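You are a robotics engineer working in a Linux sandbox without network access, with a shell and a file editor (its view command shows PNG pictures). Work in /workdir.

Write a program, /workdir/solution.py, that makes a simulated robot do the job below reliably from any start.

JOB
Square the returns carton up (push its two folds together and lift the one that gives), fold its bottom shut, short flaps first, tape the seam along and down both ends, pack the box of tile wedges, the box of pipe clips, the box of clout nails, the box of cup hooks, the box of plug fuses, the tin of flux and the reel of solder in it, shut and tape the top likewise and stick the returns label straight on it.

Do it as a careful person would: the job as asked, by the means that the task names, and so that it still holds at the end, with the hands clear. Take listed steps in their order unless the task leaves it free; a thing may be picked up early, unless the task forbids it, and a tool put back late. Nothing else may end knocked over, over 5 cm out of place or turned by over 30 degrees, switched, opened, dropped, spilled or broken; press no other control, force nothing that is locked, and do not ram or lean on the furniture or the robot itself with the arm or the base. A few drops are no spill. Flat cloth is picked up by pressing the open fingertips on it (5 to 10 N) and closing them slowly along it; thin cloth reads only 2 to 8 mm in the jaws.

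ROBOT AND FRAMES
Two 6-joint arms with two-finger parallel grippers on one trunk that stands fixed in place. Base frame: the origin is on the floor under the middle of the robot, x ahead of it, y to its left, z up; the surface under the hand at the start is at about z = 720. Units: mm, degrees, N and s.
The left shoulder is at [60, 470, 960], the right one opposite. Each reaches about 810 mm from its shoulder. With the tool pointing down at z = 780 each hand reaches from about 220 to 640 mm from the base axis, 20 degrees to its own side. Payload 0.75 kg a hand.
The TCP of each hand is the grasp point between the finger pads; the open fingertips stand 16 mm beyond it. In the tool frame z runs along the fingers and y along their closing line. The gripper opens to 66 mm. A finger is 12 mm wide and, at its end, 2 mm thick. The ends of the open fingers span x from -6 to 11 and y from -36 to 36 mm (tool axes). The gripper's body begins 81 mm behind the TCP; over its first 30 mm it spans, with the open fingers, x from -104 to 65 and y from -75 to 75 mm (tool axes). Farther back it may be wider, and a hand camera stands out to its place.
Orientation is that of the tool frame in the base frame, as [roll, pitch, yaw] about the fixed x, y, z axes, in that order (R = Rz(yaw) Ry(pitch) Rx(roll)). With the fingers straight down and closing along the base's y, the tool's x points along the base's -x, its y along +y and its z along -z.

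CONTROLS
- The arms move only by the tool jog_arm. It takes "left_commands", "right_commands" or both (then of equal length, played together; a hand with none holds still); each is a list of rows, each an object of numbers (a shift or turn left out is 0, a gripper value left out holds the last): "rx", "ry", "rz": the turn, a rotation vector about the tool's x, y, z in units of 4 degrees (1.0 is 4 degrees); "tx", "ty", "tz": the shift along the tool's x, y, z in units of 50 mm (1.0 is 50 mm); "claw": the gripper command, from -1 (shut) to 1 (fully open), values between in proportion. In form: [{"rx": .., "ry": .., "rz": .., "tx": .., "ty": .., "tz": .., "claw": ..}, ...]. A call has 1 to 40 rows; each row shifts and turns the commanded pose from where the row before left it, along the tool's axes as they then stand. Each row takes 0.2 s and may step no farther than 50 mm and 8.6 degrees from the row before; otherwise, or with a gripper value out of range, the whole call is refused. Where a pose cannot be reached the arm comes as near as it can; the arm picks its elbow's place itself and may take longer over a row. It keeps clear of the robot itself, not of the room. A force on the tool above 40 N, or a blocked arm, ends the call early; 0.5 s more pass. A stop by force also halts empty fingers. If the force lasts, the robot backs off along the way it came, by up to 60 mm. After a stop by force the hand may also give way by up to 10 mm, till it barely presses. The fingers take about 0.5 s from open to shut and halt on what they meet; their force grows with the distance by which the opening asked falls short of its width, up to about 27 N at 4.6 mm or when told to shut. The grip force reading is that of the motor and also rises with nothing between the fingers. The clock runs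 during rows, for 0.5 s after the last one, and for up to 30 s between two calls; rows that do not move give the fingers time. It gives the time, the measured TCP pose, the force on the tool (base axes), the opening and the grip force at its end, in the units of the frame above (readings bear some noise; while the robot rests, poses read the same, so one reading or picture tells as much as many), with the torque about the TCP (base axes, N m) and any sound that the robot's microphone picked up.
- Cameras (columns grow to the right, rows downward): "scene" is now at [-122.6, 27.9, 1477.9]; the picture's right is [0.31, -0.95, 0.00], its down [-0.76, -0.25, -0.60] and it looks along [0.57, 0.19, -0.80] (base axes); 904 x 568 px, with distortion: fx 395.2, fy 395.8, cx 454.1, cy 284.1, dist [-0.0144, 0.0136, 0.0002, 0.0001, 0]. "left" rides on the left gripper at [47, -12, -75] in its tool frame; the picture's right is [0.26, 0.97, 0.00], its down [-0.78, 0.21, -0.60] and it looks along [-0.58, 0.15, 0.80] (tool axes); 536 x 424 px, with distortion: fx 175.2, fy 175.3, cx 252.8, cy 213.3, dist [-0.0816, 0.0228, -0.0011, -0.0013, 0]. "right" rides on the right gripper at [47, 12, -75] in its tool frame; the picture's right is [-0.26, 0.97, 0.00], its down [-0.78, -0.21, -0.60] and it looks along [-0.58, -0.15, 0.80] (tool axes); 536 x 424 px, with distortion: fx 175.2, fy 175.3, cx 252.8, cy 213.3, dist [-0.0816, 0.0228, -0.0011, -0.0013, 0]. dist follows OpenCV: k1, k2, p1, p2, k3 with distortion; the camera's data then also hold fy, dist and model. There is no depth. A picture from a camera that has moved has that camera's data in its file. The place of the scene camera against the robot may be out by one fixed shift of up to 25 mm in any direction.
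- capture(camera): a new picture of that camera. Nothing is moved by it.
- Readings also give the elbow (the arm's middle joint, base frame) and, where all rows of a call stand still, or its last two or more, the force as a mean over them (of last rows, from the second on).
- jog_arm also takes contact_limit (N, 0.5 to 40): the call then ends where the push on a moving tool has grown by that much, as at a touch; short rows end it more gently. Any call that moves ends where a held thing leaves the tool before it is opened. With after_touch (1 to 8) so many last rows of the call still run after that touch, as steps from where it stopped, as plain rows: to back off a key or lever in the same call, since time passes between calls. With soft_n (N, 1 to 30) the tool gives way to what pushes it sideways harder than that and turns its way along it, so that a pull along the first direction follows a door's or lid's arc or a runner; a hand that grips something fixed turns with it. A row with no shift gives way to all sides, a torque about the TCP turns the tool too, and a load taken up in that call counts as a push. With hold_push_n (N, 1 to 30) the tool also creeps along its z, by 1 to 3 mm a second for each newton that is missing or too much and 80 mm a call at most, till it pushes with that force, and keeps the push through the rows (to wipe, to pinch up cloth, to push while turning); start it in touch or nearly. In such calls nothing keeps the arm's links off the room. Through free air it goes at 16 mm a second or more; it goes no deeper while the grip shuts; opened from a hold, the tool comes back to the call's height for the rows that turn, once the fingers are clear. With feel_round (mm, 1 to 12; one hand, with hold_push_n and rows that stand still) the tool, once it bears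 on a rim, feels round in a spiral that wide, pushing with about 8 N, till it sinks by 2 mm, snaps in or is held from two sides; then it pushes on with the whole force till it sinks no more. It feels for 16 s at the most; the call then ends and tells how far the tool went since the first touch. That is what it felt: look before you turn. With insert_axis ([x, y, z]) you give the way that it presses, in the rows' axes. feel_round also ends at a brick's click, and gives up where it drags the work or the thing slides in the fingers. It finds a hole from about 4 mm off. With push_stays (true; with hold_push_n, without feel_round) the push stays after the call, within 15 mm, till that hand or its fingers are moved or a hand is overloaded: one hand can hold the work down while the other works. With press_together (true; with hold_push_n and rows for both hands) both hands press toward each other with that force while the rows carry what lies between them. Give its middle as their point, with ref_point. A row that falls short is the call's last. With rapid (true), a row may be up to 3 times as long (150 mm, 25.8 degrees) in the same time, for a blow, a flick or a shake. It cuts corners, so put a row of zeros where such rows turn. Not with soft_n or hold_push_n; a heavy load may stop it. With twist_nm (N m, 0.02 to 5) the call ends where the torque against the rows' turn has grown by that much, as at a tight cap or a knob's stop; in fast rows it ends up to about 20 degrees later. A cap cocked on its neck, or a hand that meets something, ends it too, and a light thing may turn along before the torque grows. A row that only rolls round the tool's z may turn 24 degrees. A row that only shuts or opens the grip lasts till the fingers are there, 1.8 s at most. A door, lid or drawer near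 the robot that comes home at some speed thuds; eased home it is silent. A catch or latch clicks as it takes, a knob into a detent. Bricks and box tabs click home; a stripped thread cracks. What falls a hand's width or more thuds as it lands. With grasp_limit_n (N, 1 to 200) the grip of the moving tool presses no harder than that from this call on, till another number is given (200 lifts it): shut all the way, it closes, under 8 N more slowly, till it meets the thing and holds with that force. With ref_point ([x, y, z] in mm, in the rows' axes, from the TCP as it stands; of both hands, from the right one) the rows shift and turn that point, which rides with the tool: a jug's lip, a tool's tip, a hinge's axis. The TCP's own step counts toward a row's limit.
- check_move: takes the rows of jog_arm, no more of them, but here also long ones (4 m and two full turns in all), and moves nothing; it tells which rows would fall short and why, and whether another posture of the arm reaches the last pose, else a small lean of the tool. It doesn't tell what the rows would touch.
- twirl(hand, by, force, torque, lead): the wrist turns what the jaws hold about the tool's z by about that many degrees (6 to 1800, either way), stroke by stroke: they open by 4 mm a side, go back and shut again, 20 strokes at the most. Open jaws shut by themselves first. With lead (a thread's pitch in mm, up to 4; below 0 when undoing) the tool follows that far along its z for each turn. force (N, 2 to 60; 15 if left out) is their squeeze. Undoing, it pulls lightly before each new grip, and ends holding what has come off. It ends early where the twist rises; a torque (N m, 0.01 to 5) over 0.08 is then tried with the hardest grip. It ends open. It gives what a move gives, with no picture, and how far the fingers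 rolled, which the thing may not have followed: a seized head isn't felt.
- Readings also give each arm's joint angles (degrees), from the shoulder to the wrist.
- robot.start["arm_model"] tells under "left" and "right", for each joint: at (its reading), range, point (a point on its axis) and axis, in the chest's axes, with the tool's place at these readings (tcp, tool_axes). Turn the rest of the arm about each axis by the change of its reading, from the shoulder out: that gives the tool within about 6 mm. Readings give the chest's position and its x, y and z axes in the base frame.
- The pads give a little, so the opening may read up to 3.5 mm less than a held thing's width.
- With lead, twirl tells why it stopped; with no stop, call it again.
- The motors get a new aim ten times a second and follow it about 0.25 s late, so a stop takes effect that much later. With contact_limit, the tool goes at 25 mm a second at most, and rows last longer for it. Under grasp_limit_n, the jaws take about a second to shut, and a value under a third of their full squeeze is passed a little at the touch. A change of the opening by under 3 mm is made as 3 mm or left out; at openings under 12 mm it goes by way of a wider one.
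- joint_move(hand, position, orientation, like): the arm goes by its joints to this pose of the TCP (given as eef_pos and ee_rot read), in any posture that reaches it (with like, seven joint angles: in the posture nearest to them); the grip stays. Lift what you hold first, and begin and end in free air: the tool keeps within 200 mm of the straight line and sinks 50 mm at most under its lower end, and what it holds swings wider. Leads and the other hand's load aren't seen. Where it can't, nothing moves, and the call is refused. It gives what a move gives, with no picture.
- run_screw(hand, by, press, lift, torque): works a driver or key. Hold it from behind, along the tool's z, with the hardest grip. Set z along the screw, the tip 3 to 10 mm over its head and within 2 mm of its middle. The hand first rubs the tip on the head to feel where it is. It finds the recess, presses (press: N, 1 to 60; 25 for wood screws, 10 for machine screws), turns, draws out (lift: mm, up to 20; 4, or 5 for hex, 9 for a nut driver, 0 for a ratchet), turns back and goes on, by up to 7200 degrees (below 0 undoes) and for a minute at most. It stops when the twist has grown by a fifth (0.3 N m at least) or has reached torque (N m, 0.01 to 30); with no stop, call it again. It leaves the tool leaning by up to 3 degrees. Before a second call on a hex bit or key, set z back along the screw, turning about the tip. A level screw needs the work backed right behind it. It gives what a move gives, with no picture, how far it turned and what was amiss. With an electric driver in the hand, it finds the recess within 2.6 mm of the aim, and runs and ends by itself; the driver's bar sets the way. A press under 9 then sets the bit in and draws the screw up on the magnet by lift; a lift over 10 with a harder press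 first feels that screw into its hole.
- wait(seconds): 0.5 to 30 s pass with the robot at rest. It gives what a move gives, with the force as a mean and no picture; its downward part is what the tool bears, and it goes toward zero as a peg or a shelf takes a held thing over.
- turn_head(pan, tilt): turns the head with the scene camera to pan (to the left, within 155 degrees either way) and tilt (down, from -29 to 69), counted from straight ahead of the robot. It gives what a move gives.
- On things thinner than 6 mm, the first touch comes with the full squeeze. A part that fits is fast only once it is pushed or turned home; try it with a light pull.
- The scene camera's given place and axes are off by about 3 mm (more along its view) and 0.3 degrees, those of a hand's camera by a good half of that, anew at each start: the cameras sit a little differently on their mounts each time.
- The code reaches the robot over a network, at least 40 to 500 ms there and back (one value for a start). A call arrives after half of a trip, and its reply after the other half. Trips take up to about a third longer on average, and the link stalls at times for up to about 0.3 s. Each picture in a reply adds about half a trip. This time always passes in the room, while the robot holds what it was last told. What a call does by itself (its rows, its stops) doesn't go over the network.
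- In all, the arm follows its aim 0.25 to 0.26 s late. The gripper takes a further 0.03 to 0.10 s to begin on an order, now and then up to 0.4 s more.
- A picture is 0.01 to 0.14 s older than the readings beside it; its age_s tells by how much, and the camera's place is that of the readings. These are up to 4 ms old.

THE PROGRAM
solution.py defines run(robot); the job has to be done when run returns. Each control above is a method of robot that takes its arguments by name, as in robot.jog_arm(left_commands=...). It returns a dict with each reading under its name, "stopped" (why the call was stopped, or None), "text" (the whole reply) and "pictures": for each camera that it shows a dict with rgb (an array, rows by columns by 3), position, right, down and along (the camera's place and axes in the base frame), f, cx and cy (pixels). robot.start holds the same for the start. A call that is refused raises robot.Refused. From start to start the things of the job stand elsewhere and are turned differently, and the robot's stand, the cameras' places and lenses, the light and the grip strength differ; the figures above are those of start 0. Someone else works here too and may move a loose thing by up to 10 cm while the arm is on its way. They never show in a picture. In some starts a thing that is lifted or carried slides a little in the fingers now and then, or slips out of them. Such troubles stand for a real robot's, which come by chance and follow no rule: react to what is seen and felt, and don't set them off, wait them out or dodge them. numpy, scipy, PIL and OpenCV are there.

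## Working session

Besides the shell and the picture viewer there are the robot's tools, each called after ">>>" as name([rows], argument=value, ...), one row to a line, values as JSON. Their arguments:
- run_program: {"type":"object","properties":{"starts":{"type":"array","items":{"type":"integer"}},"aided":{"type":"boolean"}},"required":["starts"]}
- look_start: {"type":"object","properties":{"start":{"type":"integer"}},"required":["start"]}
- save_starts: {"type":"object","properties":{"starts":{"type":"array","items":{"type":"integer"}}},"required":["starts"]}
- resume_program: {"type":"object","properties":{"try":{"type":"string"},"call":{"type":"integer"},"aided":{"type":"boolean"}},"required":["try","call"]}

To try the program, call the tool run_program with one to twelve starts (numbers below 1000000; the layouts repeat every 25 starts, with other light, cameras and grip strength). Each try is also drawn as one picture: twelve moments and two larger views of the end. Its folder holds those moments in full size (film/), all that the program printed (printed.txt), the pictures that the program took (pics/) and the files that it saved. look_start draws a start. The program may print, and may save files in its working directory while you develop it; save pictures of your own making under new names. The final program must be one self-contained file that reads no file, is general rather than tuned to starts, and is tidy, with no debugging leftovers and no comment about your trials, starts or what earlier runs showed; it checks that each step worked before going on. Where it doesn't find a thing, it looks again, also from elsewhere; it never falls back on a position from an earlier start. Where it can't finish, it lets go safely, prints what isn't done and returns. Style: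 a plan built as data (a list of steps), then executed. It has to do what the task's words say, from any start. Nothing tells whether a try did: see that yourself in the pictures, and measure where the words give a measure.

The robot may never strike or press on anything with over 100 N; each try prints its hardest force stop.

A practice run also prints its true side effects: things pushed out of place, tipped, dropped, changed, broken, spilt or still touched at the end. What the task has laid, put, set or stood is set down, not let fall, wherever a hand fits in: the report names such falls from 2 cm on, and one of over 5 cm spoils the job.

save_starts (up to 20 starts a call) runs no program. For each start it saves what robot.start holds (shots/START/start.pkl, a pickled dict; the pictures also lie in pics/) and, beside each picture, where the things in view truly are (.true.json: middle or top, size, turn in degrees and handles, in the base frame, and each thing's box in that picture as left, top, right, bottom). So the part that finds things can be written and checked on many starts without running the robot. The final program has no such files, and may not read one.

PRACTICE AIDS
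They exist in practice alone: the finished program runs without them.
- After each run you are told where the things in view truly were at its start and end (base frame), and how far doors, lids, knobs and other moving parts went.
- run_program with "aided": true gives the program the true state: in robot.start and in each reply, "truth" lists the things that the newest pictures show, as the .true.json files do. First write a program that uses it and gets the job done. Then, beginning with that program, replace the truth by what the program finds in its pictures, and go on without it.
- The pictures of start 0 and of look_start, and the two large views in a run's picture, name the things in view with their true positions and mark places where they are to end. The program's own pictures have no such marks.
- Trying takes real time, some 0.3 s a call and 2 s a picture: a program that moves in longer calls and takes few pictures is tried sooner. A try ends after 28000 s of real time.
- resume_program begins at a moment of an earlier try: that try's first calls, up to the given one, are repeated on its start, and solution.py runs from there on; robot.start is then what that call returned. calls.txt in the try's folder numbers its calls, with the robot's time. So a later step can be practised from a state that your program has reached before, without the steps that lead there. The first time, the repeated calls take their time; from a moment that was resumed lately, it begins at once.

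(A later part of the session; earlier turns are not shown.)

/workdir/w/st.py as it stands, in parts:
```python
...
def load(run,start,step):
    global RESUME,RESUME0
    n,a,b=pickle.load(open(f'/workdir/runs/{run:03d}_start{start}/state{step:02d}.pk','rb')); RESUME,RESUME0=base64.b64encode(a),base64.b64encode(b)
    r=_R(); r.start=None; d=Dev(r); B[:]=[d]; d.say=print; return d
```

```bash
cd /workdir; cat src/g_eyes.py; cat w/st.py; ls runs | tail -15
```

```text
# ---------------------------------------------------------------- finding things

TABLE_GRID = grid(vec(300, -420, TABLE), np.arange(0, 750, 8)[:, None] * Y, np.arange(0, 380, 8)[:, None] * X)


def table_colour(views):
    colours = np.concatenate([sample(view.rgb, view.project(TABLE_GRID)).reshape(-1, 3) for view in views]).astype(float)
    grey = colours[colours.max(1) < 1.4 * colours.min(1)]
    return np.median(grey[grey[:, 1] > 0.55 * np.percentile(grey[:, 1], 90)], 0)


def unhidden(view):
    """Which pixels of a picture show neither the arms nor the robot's slab."""
    height, width = view.rgb.shape[:2]
    ground = view.on_level(np.mgrid[2:width:4, 2:height:4].T, SLAB.pose.p[2] + SLAB.half[2])
    free = (ground[..., 0] > SLAB.pose.p[0] + SLAB.half[0] + 4) | (view.pose.p[0] > 175)
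    free = cv2.resize(free.astype(np.uint8), (width, height), interpolation=cv2.INTER_NEAREST)
    for side, (centres, radii) in view.arms.items():
        local = view.pose.local(centres)
        sizes = view.matrix[0, 0] * (radii + 4) * np.linalg.norm(local, axis=1) / np.maximum(local[:, 2], 1) ** 2
        some = slice(2 * len(FINGER) if side == view.camera else None)
        for pixel, size in zip(view.project(centres)[some], sizes[some]):
            if pixel[0] > -999 and size < 200:
                cv2.circle(free, pixel.round().astype(int).tolist(), round(size), 0, -1)
    if view.camera in SIDES:
        free[int(0.8 * height):] = 0
    return free


class Samples:
    """The colours that a picture shows at some points."""

    def __init__(self, view, points):
        pixels = view.project(points)
        self.seen = sample(view.free, pixels, cv2.INTER_NEAREST).astype(np.float32)
        if view.screen:
            self.seen[screens(view.screen, view.pose.p, points)] = 0
        red, green, blue = np.moveaxis(np.log((sample(view.rgb, pixels) + np.float32(4)) / np.float32(view.white + 4)), -1, 0)
        self.red, self.blue, self.light = red - green, blue - green, (red + green + blue) / 3

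    def unshaded(self, size):
        """A grid of samples with their brightness taken against the bare table, in squares of so many of them."""
        plain = (self.seen > 0) & (np.hypot(self.red, self.blue) < 0.25)
        if size < len(plain):
            coarse = np.where(plain, self.light, -1)[::4, ::4]
            table = cv2.resize(ndimage.percentile_filter(coarse, 85, size // 4), plain.shape[::-1])
        else:
            table = np.percentile(self.light[plain], 70) if plain.mean() > 0.05 else 0
        self.light -= np.clip(table, -1, 0.3)
        return self

    def likeness(self, name):
        paint = PAINTS[name]
        strength = (self.red * paint.red + self.blue * paint.blue) / (paint.red ** 2 + paint.blue ** 2 + 1e-9)
        strength = np.clip(strength, paint.weakest, paint.strongest)
        spread = 0.07 + 0.15 * np.hypot(self.red, self.blue) + 0.04 * np.maximum(-self.light, 0)
        off = np.hypot(self.red - strength * paint.red, self.blue - strength * paint.blue) / spread
        shade = (self.light - np.clip(self.light, paint.darkest, paint.lightest)) / 0.2
        return np.exp(-off ** 2 - shade ** 2)

    def evidence(self, name):
        """From 1 where the paint shows to -1 where something else does; 0 where nothing can be told."""
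        if name is None:
            return 0 * self.seen
        if name in PAINTS:
            return self.seen * (2 * self.likeness(name) - 1)
        middle, span = SHADES[name]
        shade = (self.light - middle) / span
        if name in ('dark', 'sooty'):
            shade = np.minimum(shade, 3.5 - 10 * np.hypot(self.red, self.blue))
        return self.seen * np.clip(shade, -1, 1)


class Patch:
    """A picture redrawn as seen straight toward a spot, to hold drawings of a thing against."""

    def __init__(self, view, centre, radius, size):
        self.pose = Pose(view.pose.p, frame(centre - view.pose.p, x=view.pose.R[:, 0] + 0.01))
        depth = norm(centre - view.pose.p)
        span = min(radius / depth, 1.4)
        ticks = np.linspace(-span, span, size)[:, None] * depth
        self.samples = Samples(view, grid(centre, ticks * self.pose.R[:, 0], ticks * self.pose.R[:, 1])).unshaded(size)
        self.size, self.scale = size, (size - 1) / 2 / span
        self.names, self.maps = [None], self.samples.evidence(None).reshape(1, -1)

    def draw(self, parts, pose):
        canvas, eye = np.zeros((self.size, self.size), np.uint8), pose.local(self.pose.p)
        local = (self.pose.inverse() @ pose) @ np.concatenate([part.points for part in parts])
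        pixels = (16 * (self.scale * local[:, :2] / np.maximum(local[:, 2:], 10) + (self.size - 1) / 2)).astype(np.int32)
        for paint, points, facing in parts:
            outline, pixels = pixels[:len(points)], pixels[len(points):]
            if paint not in self.names:
                self.names.append(paint)
                self.maps = np.vstack([self.maps, self.samples.evidence(paint).ravel()])
            if facing is None or (eye - points[0]) @ facing > 0:
                cv2.fillConvexPoly(canvas, cv2.convexHull(outline), self.names.index(paint), shift=4)
        return canvas.ravel()

    def judge(self, parts, pose):
        """The evidence for a drawing, and how many of its pixels are in view, paint by paint."""
        canvas = self.draw(parts, pose)
        inside = np.flatnonzero(canvas)
        paints = canvas[inside]
        return np.array([np.bincount(paints, weights, len(self.names))[1:]
                         for weights in (self.maps[paints, inside], self.samples.seen.ravel()[inside], None)])


Fit = namedtuple('Fit', 'pose shape quality merit seen weight')


def patches_for(parts, views, pose, slack, size):
    """Patches that take in a thing, and the thing's radius."""
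    points = pose @ np.concatenate([part.points for part in parts])
    centre = (points.min(0) + points.max(0)) / 2
    radius = np.linalg.norm(points - centre, axis=1).max()
    return [Patch(view, centre, 1.1 * radius + 2 * slack, size) for view in views], radius


def verdict(patches, parts, pose, shape=()):
    """How well a drawing suits some patches: its quality goes by the worst paint and its merit by all of them.

    A paint that hardly shows counts for little, and the quality allows for those that show in patches only."""
    evidence, seen, total = np.array([patch.judge(parts, pose) for patch in patches]).swapaxes(0, 1)
    doubt = 0.04 * seen.sum() + 1
    marks = (evidence.sum(0) + doubt / 2) / (seen.sum(0) + doubt)
    return Fit(pose, tuple(shape), (marks + 0.45 * np.isin(patches[0].names[1:], PATCHY)).min(), marks.mean() + marks.min(),
               (seen.sum(1) / (total.sum(1) + 1)).max(), evidence.sum(1) @ [patch.scale ** -2 for patch in patches])


def fit(parts_of, views, pose, shape=(), slack=12, size=150, leash=math.inf):
    """The pose in a given one's level, and the shape numbers, at which a thing's drawing suits the pictures best."""
    patches, radius = patches_for(parts_of(*shape), views, pose, slack, size)

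    def misfit(x):
        evidence = sum(patch.judge(parts_of(*x[3:]), pose @ slid(*x[:3]))[0].sum() for patch in patches)
        return 1000 * max(norm(x[:2]) - leash, 0) - evidence

    x = vec(0, 0, 0, *shape)
    for step in (slack, slack / 3):
        simplex = x + step * np.vstack([0 * x, np.diag([1, 1, 60 / radius] + [0.5] * len(shape))])
        x = optimize.minimize(misfit, x, method='Nelder-Mead', options={'initial_simplex': simplex, 'xatol': 0.25, 'fatol': 1e9}).x
    return verdict(patches, parts_of(*x[3:]), pose @ slid(*x[:3]), x[3:])


def top_view(parts):
    """Spots of a thing as seen from above, and of the table round it: paint, x, y and height."""
    tops = [(part, cv2.convexHull(part.points[:, :2].astype(np.float32))) for part in parts
            if part.facing is None or part.facing[2] > 0]
    points = np.concatenate([part.points for part in parts])[:, :2]
    low, high = points.min(0), points.max(0)
    pitch = math.sqrt(np.prod(high - low) / 70)
    spots = []
    for x, y in itertools.product(*(np.linspace(a - 1.5 * pitch, b + 1.5 * pitch, round((b - a) / pitch) + 4)
                                    for a, b in zip(low, high))):
        depths = [cv2.pointPolygonTest(hull, (x, y), True) for _, hull in tops]
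        over = [part for (part, _), depth in zip(tops, depths) if depth >= 0]
        if over and over[-1].paint:
            spots.append((over[-1].paint, x, y, over[-1].points[:, 2].max()))
        elif not over and -2 * pitch < max(depths) < -0.9 * pitch:
            spots.append(('table', x, y, 0))
    return spots


def search(parts, views, low, high, yaws, count):
    """The poses between two corners of the table at which a thing's top fits the pictures best."""
    spots, cell = top_view(parts), 4
    border = math.ceil(max(math.hypot(x, y) for _, x, y, _ in spots) / cell)
    rows, columns = (math.ceil((b - a) / cell) for a, b in zip(low, high))
    plane = grid(vec(*low, TABLE), cell * np.arange(-border, columns + border)[:, None] * Y,
                 cell * np.arange(-border, rows + border)[:, None] * X)
    maps = {}
    for height in {spot[3] for spot in spots}:
        samples = [Samples(view, plane + height * Z).unshaded(36) for view in views]
        for paint in {spot[0] for spot in spots if spot[3] == height}:
            mean = sum(s.evidence(paint) for s in samples) / (0.5 + sum(s.seen for s in samples))
            maps[paint, height] = cv2.blur(mean, (2, 2)) * (0.25 if paint == 'table' else 1)
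    scores = np.zeros((len(yaws), rows, columns), np.float32)
    for score, yaw in zip(scores, yaws):
        for paint, x, y, height in spots:
            i, j = border + np.round(rot_z(yaw)[:2, :2] @ (x, y) / cell).astype(int)
            score += maps[paint, height][i:i + rows, j:j + columns]
    best = scores.max(0)
    peaks = sorted(np.argwhere(best == ndimage.maximum_filter(best, 9)).tolist(), key=lambda at: -best[at[0], at[1]])
    return [on_table(low[0] + cell * i, low[1] + cell * j, yaws[scores[:, i, j].argmax()]) for i, j in peaks[:count]]


def best_views(views, point, count):
    """The pictures that show a point most closely."""
    def detail(view):
        around = point + family((-25, 25), (-25, 25), (0,))
        steep = -unit(point - view.pose.p)[2]
        return Samples(view, around).seen.mean() ** 2 * steep * view.matrix[0, 0] / norm(point - view.pose.p)

    return sorted(views, key=detail)[-count:]
# load(run,start,step) -> Dev bench at that state (offline)
exec(open('/workdir/w/lib.py').read())
import base64
LAST=ONCE=0; RESUME=RESUME0=b''
os.chdir('/workdir/w/dry'); exec(open('/workdir/src/dev.py').read())
def load(run,start,step):
    global RESUME,RESUME0
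    n,a,b=pickle.load(open(f'/workdir/runs/{run:03d}_start{start}/state{step:02d}.pk','rb')); RESUME,RESUME0=base64.b64encode(a),base64.b64encode(b)
    r=_R(); r.start=None; d=Dev(r); B[:]=[d]; d.say=print; return d
105_start141
105_start146
105_start147
106_start150
106_start151
106_start152
106_start153
106_start154
106_start155
106_start156
106_start157
106_start158
106_start159
106_start161
106_start174
```

```bash
cd /workdir; cat w/lg.sh; W=220 w/lg.sh 106:152 6 | head -80; cat runs/106_start152/printed.txt | head -30; ls runs/106_start152 | head -100 | tr '\n' ' '
```

```text
#!/bin/bash
# lg.sh RUN[:START] [STEP]
IFS=: read a b <<< "$1"
R=$(ls -d /workdir/runs/$(printf %03d $a)_start${b:-*} | tail -1)
sed -E 's/ (bbf|btf|fbf|ftf|lbf|ltf|rbf|rtf)=-?[01]\b//g; s/ w0//g; s/ r[01] / /g; s/ t0//; s/  +/ /g; s/; the commanded pose.*//' $R/log.txt | awk -v s="$2" '/^== /{on=($2==s)} s==""||on' | grep -v "${V:-travel\|feel_t\|back_out\|grip [LR]\|^ \[[0-9]*[slr]\]$}" | cut -c1-${W:-170}
== 6 tape the bottom n=348 t=1020 cpu=149
 [349s] C 409,10,856 y162 t90 bbf=53 bw=92 lbf=91
 carton 379,-75,163 -> 379,-75,163 q0.85
352 tape L 306,-53,918 e 0,-1,-2 F 0,0,17 w66
 hand sees tape gun q0.44 310,-454,5 -> 312,-455,5 err -4,-1,0
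359 take_gun R 361,-452,741 e -2,-1,1 F -1,0,4 w50
361 take_gun R 386,-450,810 e 0,1,0 F 0,-1,-8 w22
 [362s] C 409,11,856 y162 t90 bbf=90 bw=92 fbf=90 lbf=91 rw=88
 TROUBLE stopped in row 36 (right hand): the held thing left the tool
!! tape the bottom: stopped in row 36 (right hand): the held thing left the tool
 [371s] C 403,14,856 y163 t90 bbf=53 bw=92 lbf=91
 carton 379,-75,163 -> 376,-71,164 q0.85
 find tape gun 1 False 
 find tape gun 2 False 
 find tape gun 7 False 
!! tape the bottom: the tape gun is nowhere to be seen
 [394s] C 403,14,856 y163 t90 bbf=53 bw=92 lbf=91
 carton 376,-71,164 -> 376,-71,164 q0.85
 find tape gun 1 False 
 find tape gun 2 False 
 find tape gun 7 False 
!! tape the bottom: the tape gun is nowhere to be seen
 [416s] C 403,14,856 y163 t90 bbf=53 bw=92 lbf=91
 carton 376,-71,164 -> 376,-72,164 q0.85
 find tape gun 1 False 
 find tape gun 2 False 
 find tape gun 7 False 
!! tape the bottom: the tape gun is nowhere to be seen
 [438s] C 403,14,856 y163 t90 bbf=53 bw=92 lbf=91
 carton 376,-72,164 -> 375,-72,164 q0.85
 find tape gun 1 False 
 find tape gun 2 False 
 find tape gun 7 False 
!! tape the bottom: the tape gun is nowhere to be seen
 [460s] C 403,14,856 y163 t90 bbf=53 bw=92 lbf=91
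 carton 375,-72,164 -> 375,-71,163 q0.85
 find tape gun 1 False 
 find tape gun 2 False 
 find tape gun 7 False 
!! tape the bottom: the tape gun is nowhere to be seen
 [482s] C 403,14,856 y163 t90 bbf=53 bw=92 lbf=91
 carton 375,-71,163 -> 375,-71,164 q0.85
 find tape gun 1 False 
 find tape gun 2 False 
 find tape gun 7 False 
!! tape the bottom: the tape gun is nowhere to be seen
 [504s] C 403,14,856 y163 t90 bbf=53 bw=92 lbf=91
 carton 375,-71,164 -> 375,-72,163 q0.85
 find tape gun 1 False 
 find tape gun 2 False 
 find tape gun 7 False 
!! tape the bottom: the tape gun is nowhere to be seen
 [526s] C 403,14,856 y163 t90 bbf=53 bw=92 lbf=91
 carton 375,-72,163 -> 376,-72,163 q0.85
 find tape gun 1 False 
 find tape gun 2 False 
 find tape gun 7 False 
!! tape the bottom: the tape gun is nowhere to be seen
!! FAILED at 6
find the things: the tin of flux is nowhere to be seen
find the things: the tin of flux is nowhere to be seen
clear the working room: the grip has missed the box of plug fuses
lay the flat carton where it can open: the flat carton does not lie where it can be opened
tape the bottom: stopped in row 36 (right hand): the held thing left the tool; the commanded pose is now the measured one
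tape the bottom: the tape gun is nowhere to be seen
tape the bottom: the tape gun is nowhere to be seen
tape the bottom: the tape gun is nowhere to be seen
tape the bottom: the tape gun is nowhere to be seen
tape the bottom: the tape gun is nowhere to be seen
tape the bottom: the tape gun is nowhere to be seen
tape the bottom: the tape gun is nowhere to be seen
tape the bottom: the tape gun is nowhere to be seen
FAILED at 6
c006_scene.pkl c008_left.pkl c010_left.pkl c012_left.pkl c014_left.pkl c016_left.pkl c018_left.pkl c020_left.pkl c022_left.pkl c024_left.pkl c026_left.pkl c028_left.pkl c030_left.pkl c033_right.pkl c035_right.pkl c037_right.pkl c039_right.pkl c041_right.pkl c043_right.pkl c045_right.pkl c047_right.pkl c049_right.pkl c051_right.pkl c053_right.pkl c055_right.pkl c057_scene.pkl c059_left.pkl c062_left.pkl c065_left.pkl c068_left.pkl c071_left.pkl c074_left.pkl c077_right.pkl c080_right.pkl c083_scene.pkl c085_left.pkl c087_left.pkl c089_left.pkl c091_left.pkl c093_left.pkl c095_left.pkl c097_left.pkl c099_left.pkl c101_left.pkl c103_left.pkl c105_left.pkl c107_left.pkl c110_right.pkl c112_right.pkl c114_right.pkl c116_right.pkl c118_right.pkl c120_right.pkl c122_right.pkl c124_right.pkl c126_right.pkl c128_right.pkl c130_right.pkl c132_right.pkl c134_scene.pkl c136_left.pkl c139_left.pkl c142_left.pkl c145_left.pkl c148_left.pkl c151_left.pkl c154_right.pkl c157_right.pkl c160_scene.pkl c162_left.pkl c164_left.pkl c166_left.pkl c168_left.pkl c170_left.pkl c172_left.pkl c174_left.pkl c176_left.pkl c178_left.pkl c180_left.pkl c182_left.pkl c184_left.pkl c187_right.pkl c189_right.pkl c191_right.pkl c193_right.pkl c195_right.pkl c197_right.pkl c199_right.pkl c201_right.pkl c203_right.pkl c205_right.pkl c207_right.pkl c209_right.pkl c211_scene.pkl c213_left.pkl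 c216_left.pkl c219_left.pkl c222_left.pkl c225_left.pkl c228_left.pkl 
```

```bash
cd /workdir; cat src/l_tape.py; cat src/dev.py
```

```text
# ---------------------------------------------------------------- taping

def gun_grip(lean):
    """The tool in the gun's axes. Lifted, the gun sinks till its handle bears on the hand."""
    return tips_at((60, 0, 7), rot_y(-lean) @ DOWN)


ROLLER, GUN_HOLD = vec(235.3, -33.5, GUN_LIFT), gun_grip(36)
GUN_BALLS = np.array([[u, 0, 0, 17] for u in range(-50, 80, 20)]
                     + [[133 + 29 * c, 25 + 29 * s, 0, 25] for c, s in map(cos_sin, range(0, 360, 30))]
                     + [[u, v, w, 12] for u, v in ((190, -15), (205, -15), (235, -33)) for w in (-17, 0, 17)], float)
GUN_LOAD = Load(np.column_stack([GUN_HOLD.local(GUN_BALLS[:, :3] + GUN_LIFT * Z), GUN_BALLS[:, 3]]), 4.5,
                GUN_HOLD.local((130, 10, GUN_LIFT)), GUN_HOLD.local(ROLLER), GUN_HOLD.R.T @ Z)
# The knots of the tape's way at which the roller meets the far wall, holds the flaps and meets the near wall.
ON_FAR_WALL, HOLDING, ON_NEAR_WALL = 2, 22, 44


def roller_station(carton, blocks, x, z, slopes, like=None, push=(0, 0), facing=(0, 0), sway=(0,)):
    """The gun with its roller on the seam's line, z above the top, and its nose down by one of some slopes.

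    The roller lies flat on the card, which keeps it in line, and a little askew about the way that the card faces."""
    slopes, rolls, yaws = family(slopes, sway, sway).T
    skew = from_rotvec(-5 * vec(facing[0], 0, facing[1]))
    R = skew @ np.array([rot_z(yaw) @ rot_x(roll) @ rot_y(-slope) @ frame(Y, x=-X) for slope, roll, yaw in zip(slopes, rolls, yaws)])
    cost = (np.abs(rolls) + np.abs(yaws)) / 6 + (np.abs(slopes - like) / 20 if like else 0)
    return Station(carton.pose @ Pose(vec(x, 0, carton.top + z) - R @ ROLLER, R) @ GUN_HOLD, SHUT,
                   carton.pose.R @ vec(push[0], 0, push[1]), blocks, [carton.body()], cost)


def tape_stations(carton, blocks):
    """Up the far wall, along the top, down the near wall, and there the blade tipped into the tape.

    The wrist has to pass its straight posture, which it does with the roller just off the top's far end."""
    at, steep, sloping, flat = partial(roller_station, carton, blocks), range(70, 96, 5), range(42, 83, 4), range(14, 71, 4)
    start, end = (46, 54) if carton.top == BOTTOM_UP else (43, 48)
    way = [at(-136 - gap, -start, steep[2:], 88, (force, 0)) for gap, force in ((25, 0), (8, 0), (0, 6))]
    way += [at(-136, -down, steep[2:], 85, (6, 0)) for down in (30, 15, 5)]
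    way += [at(-124 - 12 * c, 12 * s, steep, 80, (3, -2 * s), (-c * s, s)) for c, s in map(cos_sin, (0, 30, 60, 90))]
    way += [at(-114, 12, steep, 75, (1.5, -5), (0, 1))] + [at(-114, 21, sloping, 55, sway=range(-8, 9, 4))] * 7
    way += [at(x, 12, sloping, 60, (1.5, -min(9, (x + 132) / 4.5)), (0, 1)) for x in range(-114, 127, 12)]
    way += [at(x, z, flat, like, push, cos_sin(facing)) for x, z, like, push, facing in (
        (136, 12, 50, (2, -4), 90), (148, 10, 40, (3, -1), 70), (150, 5, 30, (2, -1), 45), (150, -2, 16, (2, -2), 20),
        (141, -12, 16, (0, -3), 0), (137, -16, 16, (-7, -3), 0), (137, -32, 16, (-7, -3), 0), (137, -end, 16, (-7, -3), 0),
        (137, -end, 26, (-7, -2), 0), (137, -end, 34, (-7, -2), 0))]
    for slope in (42, 50, 56, 61):
        c, s = cos_sin(slope)
        way.append(at(125 + max(12, 24.5 * s - 11 * c), -end, (slope,), None, (-5, 0), ((61 - slope) / 25, 0)))
    return way + [at(x, z, (58,)) for x, z in ((145, -end), (178, -end), (180, 40))]


def straddle_stations(carton, blocks):
    """The open left jaws press both long flaps shut, far enough from the near end to keep the carton from tipping.

    They leave sideways, from under the right hand."""
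    leans, yaws, rolls = family(range(30, 61, 10), range(-30, 1, 10), (0, 180)).T
    R = carton.pose.R @ np.array([rot_z(yaw) @ rot_y(lean) @ DOWN @ rot_z(roll) for lean, yaw, roll in zip(leans, yaws, rolls)])
    way = [(62, 0, up, force) for up, force in ((80, 0), (44, 2), (20, 14), (3, 14), (3, 0))]
    way += [(72, -15, 12, 0), (95, -50, 26, 0), (117, -80, 50, 0)]
    return [Station(tips_at(carton.pose @ (x, y, carton.top + up), R), OPEN, -force * Z, blocks, carton.walls(), np.abs(yaws) / 60)
            for x, y, up, force in way]


def steady_stations(carton, blocks):
    """The shut left fingertips hold the carton down beside the seam."""
    leans, yaws, rolls = family((30, 45, 60), range(-120, -29, 30), (0, 180)).T
    R = carton.pose.R @ np.array([rot_z(yaw) @ rot_y(lean) @ DOWN @ rot_z(roll) for lean, yaw, roll in zip(leans, yaws, rolls)])
    return [Station(tips_at(carton.pose @ (-20, -68, carton.top + up), R), SHUT, -force * Z, blocks, carton.walls(),
                    np.abs(leans - 50) / 40 + np.abs(yaws + 90) / 60) for up, force in ((65, 0), (8, 0), (3, 14))]


def take_gun(bench):
    """Just above the handle the hand sees too little of the gun to place it, so it looks from farther off first."""
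    gun, arm = bench.gun, bench.right
    gun.pose = bench.confirm(gun, bench.peek('right', gun.pose @ gun.middle, Z / 2))
    heights = (70, 50, 30, 15, 0)
    down = bench.plan('right', [swivelled(gun.pose @ gun_grip(34), up * Z, 50, bench.things(gun)) for up in heights])
    bench.reach_for(down)
    seen = bench.sight(gun, [bench.capture('right')], size=150)
    along, across, _ = gun.pose.local(seen.pose @ (60 * X)) - 60 * X
    if seen.merit < 0.3 or abs(along) > 28 or abs(across) > 9:
        raise Trouble('the tape gun is not where it was')
    bench.tread([down], 1, None, 12)
    if arm.pose.p[2] < arm.goal.p[2] + 14:
        bench.grip(right=SHUT)
    if not 16 < arm.width < 27:
        raise Trouble('the grip has missed the tape gun')
    arm.load, arm.held = GUN_LOAD, Held(gun, bench.gun_home @ GUN_HOLD, bench.gun_home, arm.width)
    gun.pose = None
    lift = [moved('right', [Knot(knot.q)], up * (RISE - Z))[0] for knot, up in zip(down.knots, heights)]
    bench.follow(12, right=lift[::-1])


def roller_miss(bench, axis):
    """How far along an axis the roller is beyond where it should be."""
    return (bench.right.pose @ GUN_LOAD.point - bench.right.goal @ GUN_LOAD.point) @ axis


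def gun_offset(view, arm):
    """How far to the side of where it should be the roller is, going by the roll in a picture of the upright gun."""
    offsets = np.arange(-50, 51)
    samples = Samples(view, arm.pose @ GUN_HOLD.inverse() @ family(offsets + GUN_LIFT, (-29,), range(115, 150, 2))[:, ::-1])
    tints = np.clip(samples.red - samples.blue, 0.5, 1.1).reshape(len(offsets), -1).mean(1)
    bands = np.convolve(tints, np.ones(49) / 49, 'same')
    if bands.max() < 0.95:
        raise Trouble('the tape gun does not sit in the hand as it should')
    return 1.3 * np.average(offsets, weights=np.maximum(bands - bands.max() + 0.04, 0))


def bear(bench, knots, axis):
    """Goes on along an axis till the roller bears there as hard as the first knot asks. Returns the knots shifted by that."""
    for _ in range(3):
        miss = roller_miss(bench, axis)
        if abs(miss) < 3:
            break
        knots = moved('right', knots, 0.8 * np.clip(miss, -8, 10) * axis)
        bench.follow(5, 3, right=knots[:1])
        if miss < 0:
            break
    return knots


def start_tape(bench, run):
    """Lays the tape up the far wall and on to the top. Returns the rest of the way.

    The gun gives in the jaws, the more the weaker their grip, so the hand goes on till the tape is heard to take."""
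    seam, across, _ = bench.carton.pose.R.T
    knots = moved('right', run.knots, -(gun_offset(bench.capture('scene'), bench.right) + roller_miss(bench, across)) * across)
    inward, shift, bench.heard = seam + 0.17 * Z, 0, ''
    bench.follow(5, 3, right=knots[1:ON_FAR_WALL + 1])
    while 'rip' not in bench.heard and shift < 110 - 2.5 * bench.right.squeeze:
        shift += 6
        bench.follow(5, 3, right=moved('right', [knots[ON_FAR_WALL]], shift * inward))
    shifts = [shift + more for more in (5, 9, 12, 12)] + [share * (shift + 12) for share in (0.9, 0.7, 0.5, 0.3, 0.15)]
    climb = [moved('right', [knot], by * inward)[0] for knot, by in zip(knots[ON_FAR_WALL:], shifts)]
    bench.follow(5, 3, right=climb + knots[ON_FAR_WALL + len(climb):HOLDING + 1])
    if 'rip' not in bench.heard or roller_miss(bench, seam) < -12:
        raise Trouble('the tape has not come on to the top')
    return knots[HOLDING:]


def roll_down(bench, knot):
    """Runs the roller down a wall to a knot. Where it sticks, it is urged on harder."""
    for force in (0, 3, 6, 9):
        bench.follow(5, 3, right=[knot._replace(push=knot.push - force * Z)])
        if roller_miss(bench, Z) < 6:
            return


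def end_tape(bench, knots):
    """Lays the tape along the top and down the near wall, and cuts it."""
    seam, wall = bench.carton.pose.R[:, 0], ON_NEAR_WALL - HOLDING
    bench.follow(6, 3, right=knots[1:wall + 1])
    knots = knots[wall:]
    for _ in range(2):
        knots = bear(bench, knots, -seam)[1:]
        roll_down(bench, knots[0])
    bench.follow(5, 3, right=knots[1:])


def tape(bench):
    carton = bench.carton
    keep_site(bench, 0 if carton.top == BOTTOM_UP else 2, bench.gun)
    blocks = bench.things(bench.gun)
    run = bench.plan('right', tape_stations(carton, blocks), turn=11, beside=[None], load=GUN_LOAD)
    first, holding, second = (bench.swept('right', run.knots[a:b], GUN_LOAD)
                              for a, b in ((0, HOLDING + 1), (HOLDING, HOLDING + 1), (HOLDING, None)))
    press = bench.plan('left', straddle_stations(carton, blocks), want=35, beside=[None, None, None, first, holding])
    steady = bench.plan('left', steady_stations(carton, blocks), beside=[second])
    folds = dict(carton.folds)
    bench.reach_for(press)
    bench.tread([press], 1, 4, 8)
    carton.folds.update(dict.fromkeys(LONG, 90))
    try:
        take_gun(bench)
        bench.reach_for(run)
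        knots = start_tape(bench, run)
    finally:
        carton.folds = folds
    bench.tread([press], 4, None, 12)
    bench.grip(left=SHUT)
    bench.approach(steady, [*blocks, carton.body()])
    bench.tread([steady], 1, None, 8)
    end_tape(bench, knots)
    bench.retreat(steady)
    bench.rest('left')
    put_back(bench, 'right')


def tape_cover(view, carton, points):
    """The share of some points on the seam's line at which the picture is more orange than to both sides of them."""
    def tint(offsets):
        samples = Samples(view, carton.pose @ (points[:, None] + np.array(offsets)[:, None] * Y + carton.top * Z))
        return np.median(samples.red - samples.blue, 1)

    return np.mean(tint(range(-12, 13, 4)) > np.maximum(tint(range(-66, -37, 4)), tint(range(38, 67, 4))) + 0.1)


def check_tape(bench):
    carton, view = bench.carton, bench.look()
    carton.folds.update(dict.fromkeys(LONG, 90))
    bench.follow_carton(view)
    if tape_cover(view, carton, family(range(-114, 115, 4), (0,), (0,))) < 0.95:
        carton.folds.update(dict.fromkeys(LONG, SPRUNG))
        raise Trouble('the tape does not cover the seam')
    behind = bench.peek('right', carton.pose @ (-HALF_LENGTH, 0, carton.top - 30), -carton.pose.R[:, 0])
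    for end, picture, x in (('near', view, HALF_LENGTH + 2), ('far', behind, -HALF_LENGTH - 2)):
        if tape_cover(picture, carton, family((x,), (0,), range(-38, -11, 2))) < 0.8:
            raise Trouble(f'the tape does not run down the {end} end')


def gun_misplaced(bench):
    gun = bench.gun
    return norm(gun.pose @ gun.middle - bench.gun_home @ gun.middle) > 28 or gun.pose.angle_to(bench.gun_home) > 16


def settle_gun(bench):
    """Sets the gun in its place once more if it has come to lie off it."""
    bench.find_again(bench.gun, bench.look())
    if gun_misplaced(bench):
        take_gun(bench)
        put_back(bench, 'right')


def check_gun(bench):
    bench.find_again(bench.gun, bench.look())
    if gun_misplaced(bench):
        raise Trouble('the tape gun is not back in its place')

# ======== DEV ONLY
import pickle,base64,time,traceback,io,sys
I_=lambda v:','.join('%d'%round(x) for x in v)
P_=lambda P:I_([*P.p[:2],yaw_of(P)])
def getcal(s): return [s.left.zero,s.left.base,s.left.mount,s.right.zero,s.right.base,s.right.mount,s.head_shift,s.head_mount]
class PK(pickle.Pickler):
    def persistent_id(s,o):
        if isinstance(o,type) and globals().get(o.__name__) is o and o.__module__==Pose.__module__: return o.__name__
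        if isinstance(o,Thing): return 'thing:'+o.name
        if isinstance(o,Load):
            for n in('NO_LOAD','GUN_LOAD','LABEL_LOAD'):
                if o is globals()[n]: return n
class UPK(pickle.Unpickler):
    def persistent_load(s,n): return type('F',(),{'__new__':lambda *a:None}) if n=='Fit' else s.things[n[6:]] if n.startswith('thing:') else globals()[n]
class Dev(Bench):
    def __init__(s,robot):
        s.n=0; s.snd=[]; s.log=open('log.txt','w'); s.T={}; s.last=robot.start; s.tag=''; s.first=0
        if not RESUME: Bench.__init__(s,robot); return
        class R: start=None
        u=UPK(io.BytesIO(base64.b64decode(RESUME))); last=pickle.load(io.BytesIO(base64.b64decode(RESUME0))); R.start=last; Bench.__init__(s,R); s.robot=robot
        u.things={t.name:t for t in(s.gun,s.label,*s.wares)}; st=u.load()
        for h in SIDES: s.arms[h].__dict__.update(st['arms'][h].__dict__)
        for n,d in st['things'].items(): u.things[n].__dict__.update(d)
        s.__dict__.update(st['own']); s.last=last
    def keep(s,i):
        s.first=i; skip=('robot','log','arms','left','right','wares','gun','label','last','lastfit')
        st=dict(arms=s.arms,things={t.name:{k:v for k,v in t.__dict__.items() if k in('pose','slot','last')} for t in(s.gun,s.label,*s.wares)},own={k:v for k,v in s.__dict__.items() if k not in skip})
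        f=io.BytesIO(); PK(f).dump(st); pickle.dump((s.n,f.getvalue(),pickle.dumps(s.plain())),open(f'state{i:02d}.pk','wb'))
    def plain(s): return {k:v for k,v in s.last.items() if k not in('pictures','truth','arm_model')}
    def say(s,*a): print(*a,file=s.log,flush=True)
    def call(s,control,**k):
        s.n+=1
        try: r=Bench.call(s,control,**k)
        except s.robot.Refused as e: s.say('   REFUSED',control,str(e)[:200]); raise
        if 'left_eef_pos' in r: s.last=r
        s.snd+=['SHORT '+v[:6]+v[-32:] for k_,v in r.items() if 'out of reach' in k_]
        if r.get('heard'): s.snd.append('heard:'+r['heard'][:60])
        if control=='capture':
            for t in r.get('truth') or []: s.T[t['name']]=dict(t,seen=s.n)
            c=k['camera']; pickle.dump(dict(cal=getcal(s),pic=r['pictures'][c],truth=r.get('truth'),read=s.plain(),whites=dict(s.whites)),open(f'c{s.n:03d}_{c}.pkl','wb'))
            o=[]
            for n,t in s.T.items():
                if t['seen']!=s.n or c!='scene': continue
                if n=='returns carton': o.append(f"C {I_(t['centre'])} y{t['yaw']:.0f} t{t['tilt']}")
                elif 'now' in t: o.append(''.join(w[0] for w in n.split()[2:])+f"={t['now']:.0f}")
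            s.say(f'   [{s.n}{c[0]}]',*sorted(o))
        return r
    def show(s,hs):
        snd,s.snd=s.snd,[]; f=sys._getframe(2)
        while f.f_code.co_name in('play','follow','tread','move','approach','reach_for','retreat','grip'): f=f.f_back
        s.say(s.n,s.tag or f.f_code.co_name,*[f"{h[0].upper()} {I_(a.pose.p)} e {I_(a.pose.p-a.goal.p)} r{a.pose.angle_to(a.goal):.0f}{' Q'+I_(a.q-a.aim) if np.abs(a.q-a.aim).max()>8 else ''} F {I_(a.force)} w{a.width:.0f}" for h in hs for a in [s.arms[h]]],*snd); s.tag=''
    def play(s,rows,tries=3):
        try: Bench.play(s,rows,tries)
        except Trouble as e: s.say('   TROUBLE',str(e)[:150]); s.show(list(rows)); raise
        s.show(list(rows))
    def grip(s,**k): Bench.grip(s,**k); s.tag='grip'; s.show(list(k))
    def true(s,th):
        t=s.T.get('red tape gun' if th is s.gun else th.name)
        if not t or not th.pose: return ''
        P=on_table(*t['handles'][0][:2],t['yaw']) if th is s.gun else on_table(*t['centre'][:2],t['yaw']+90*(th is s.label))
        return 'err '+I_([*(th.pose.p-P.p)[:2],wrap(yaw_of(th.pose)-yaw_of(P),1 if getattr(th,'round',0) else 180)])
    def sight(s,*a,**k): s.lastfit=Bench.sight(s,*a,**k); return s.lastfit
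    def confirm(s,th,view):
        was=th.pose
        try: return Bench.confirm(s,th,view)
        finally: now,th.pose=th.pose,s.lastfit.pose; s.say('   hand sees',th.name,'q%.2f'%s.lastfit.quality,P_(was),'->',P_(s.lastfit.pose),s.true(th)); th.pose=now
    def find(s,th,views):
        ok=Bench.find(s,th,views); s.say('   find',th.name,len(views),ok and P_(th.pose)+' q%.2f'%s.lastfit.quality,s.true(th)); return ok
    def sight_carton(s,*a,**k): f=Bench.sight_carton(s,*a,**k); s.say('   carton',P_(s.carton.pose),'->',P_(f.pose),I_(f.shape),'q%.2f'%f.quality); return f
def _wrap(name,tell):
    f=globals()[name]
    def g(*a,**k): r=f(*a,**k); tell(r,*a); return r
    globals()[name]=g
B=[]
_wrap('tape_cover',lambda r,*a:B[0].say('   cover %.2f'%r))
_wrap('stuck_label',lambda r,*a:B[0].say('   label',I_([*B[0].carton.pose.local(r.pose.p)[:2],wrap(yaw_of(r.pose)-yaw_of(B[0].carton.pose),180)]),'q%.2f'%r.quality))
_wrap('calibrate',lambda r,*a:B[0].say('   calibrated',r))
_wrap('sight_tube',lambda r,b:b.say('   tube',P_(b.carton.pose),'%.0f'%b.carton.angle))
def run(robot):
    b=Dev(robot); B[:]=[b]; globals()['print']=lambda *a,**k:(__import__('builtins').print(*a,**k),k or b.say('!!',*a))
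    try:
        for i,step in list(enumerate(PLAN))[b.first:LAST+1]:
            b.keep(i); b.say(f"== {i} {step.words} n={b.n} t={b.last.get('t',0):.0f} cpu={time.process_time():.0f}")
            if ONCE: step=step._replace(tries=ONCE)
            if not carry_out(b,step): print('FAILED at',i); give_up(b); return
        b.keep(i+1); b.say(f"== end n={b.n} t={b.last.get('t',0):.0f} cpu={time.process_time():.0f}"); print('done')
    except Exception: b.say(traceback.format_exc()[-900:]); print('CRASH',traceback.format_exc()[-200:])
_wrap('feel_table',lambda r,b,p:b.say('   felt',p.side,np.round(b.arms[p.side].base,1)))
def resync(b):
    for a in b.arms.values(): a.read(b.robot.start); a.restart(); a.opening=a.width if a.width>3 else 0
    b.rest()
_take=take_gun
def take_gun(b):
    _take(b); b.capture('scene')
```

```bash
cd /workdir; ls runs/106_start152/film runs/106_start152/*.png runs/106_start152/*.jpg 2>/dev/null; cat w/z.py; cat w/fm.py; grep -n "" runs/106_start152/calls.txt | sed -n 355,372p | cut -c1-200; python3 - <<'E'
import pickle,glob
for f in sorted(glob.glob('/workdir/runs/106_start152/c*.pkl')):
    n=int(f.split('/c')[-1][:3])
    if 349<=n<=395:
        d=pickle.load(open(f,'rb'))
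        print(f[-16:],[ (t['name'],[round(x) for x in t['centre']],round(t['yaw']),t.get('tilt')) for t in d['truth'] or [] if 'gun' in t['name']])
E
```

```text
runs/106_start152/film.png

runs/106_start152/film:
00_0s.png
01_85s.png
02_160s.png
03_344s.png
04_666s.png
05_751s.png
06_774s.png
07_934s.png
08_1022s.png
09_1223s.png
10_1310s.png
11_1439s.png
# z.py RUN[:start] cols px width point|gun|left|right pats... : upright zoomed views -> w/m.jpg ; a pat like 5:216 switches the start
exec(open('/workdir/w/lib.py').read())
def zoom(v,P,width,px,g=0.7):
    d=unit(P-v.pose.p); r=unit(np.cross(d,Z)); dn=np.cross(d,r); a=np.linspace(-width/2,width/2,px)[:,None]
    im=sample(v.rgb,v.project(grid(P,a*r,a*dn)),cv2.INTER_CUBIC)[:,:,::-1]; im=(255*(im/255.)**g).astype(np.uint8).copy()
    cv2.putText(im,f'{v.n}{v.camera[0]}',(3,14),0,0.5,(0,255,255),1); return im
if __name__=='__main__':
    run,cols,px,width,pt=sys.argv[1],int(sys.argv[2]),int(sys.argv[3]),float(sys.argv[4]),sys.argv[5]; rig=fakerig(); ims=[]
    rn,_,st=run.partition(':')
    for pat in sys.argv[6:]:
        if ':' in pat: st,pat=pat.split(':')
        d=f'/workdir/runs/{int(rn):03d}_start{st}' if st else int(rn)
        for v in getviews(rig,d,'%03d_*'%int(pat) if pat.isdigit() else pat):
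            if pt.startswith('gun'):
                P=rig.right.true_pose(v.joints['right'])@tips_at((60,0,-22),rot_y(-32)@DOWN).inverse()@(225,-24,0)
            elif pt in SIDES: P=rig.arms[pt].true_pose(v.joints[pt])@(0,0,16)
            else: P=vec(*map(float,pt.split(',')))
            ims.append(zoom(v,P,width,px))
    tile(ims,cols)
# fm.py RUN idx... : crops of film frames -> w/m.jpg
import sys,glob
from PIL import Image,ImageDraw
d=sorted(glob.glob('/workdir/runs/%03d_*'%int(sys.argv[1].split(':')[0])+(sys.argv[1].split(':')[1] if ':' in sys.argv[1] else '')))[-1]; fs=sorted(glob.glob(d+'/film/*.png')); print([f.split('/')[-1][:-4] for f in fs])
ids=[int(a) for a in sys.argv[2:]]; cols=2 if len(ids)<5 else 3; w0=1200//cols; h0=w0*2//3
W=Image.new('RGB',(1200,h0*((len(ids)+cols-1)//cols)))
    m=Image.open(fs[i]).convert('RGB'); w,h=m.size; m=m.crop((int(w*.25),int(h*.15),int(w*.8),int(h*.735))).resize((w0,h0),Image.LANCZOS).point(lambda v:255*(v/255)**.7)
    ImageDraw.Draw(m).text((3,3),fs[i].split('/')[-1][:-4],fill='yellow'); W.paste(m,(k%cols*w0,k//cols*h0))
W.save('/workdir/w/m.jpg')
355:355 1038.4 s capture
356:356 1043.2 s jog_arm
357:357 1044.4 s jog_arm
358:358 1044.7 s capture
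359:359 1047.1 s jog_arm
360:360 1048.8 s jog_arm
361:361 1051.3 s jog_arm
362:362 1051.5 s capture
363:363 1060.2 s jog_arm
364:364 1063.2 s jog_arm
365:365 1070.0 s jog_arm
366:366 1070.9 s joint_move
367:367 1079.9 s jog_arm
368:368 1086.0 s jog_arm
369:369 1089.8 s jog_arm
370:370 1090.7 s joint_move
371:371 1090.9 s capture
372:372 1094.5 s jog_arm
2/c349_scene.pkl [('red tape gun', [407, -429, 749], 5, 0)]
2/c355_right.pkl [('red tape gun', [407, -429, 749], 5, 0)]
2/c358_right.pkl [('red tape gun', [407, -429, 749], 5, 0)]
2/c362_scene.pkl [('red tape gun', [422, -427, 772], 6, 10)]
2/c371_scene.pkl []
2/c374_right.pkl []
52/c377_left.pkl []
52/c380_left.pkl []
52/c383_left.pkl [('red tape gun', [580, 13, 749], -58, 0)]
52/c386_left.pkl [('red tape gun', [580, 13, 749], -58, 0)]
2/c389_right.pkl []
2/c392_right.pkl []
2/c394_scene.pkl []
```

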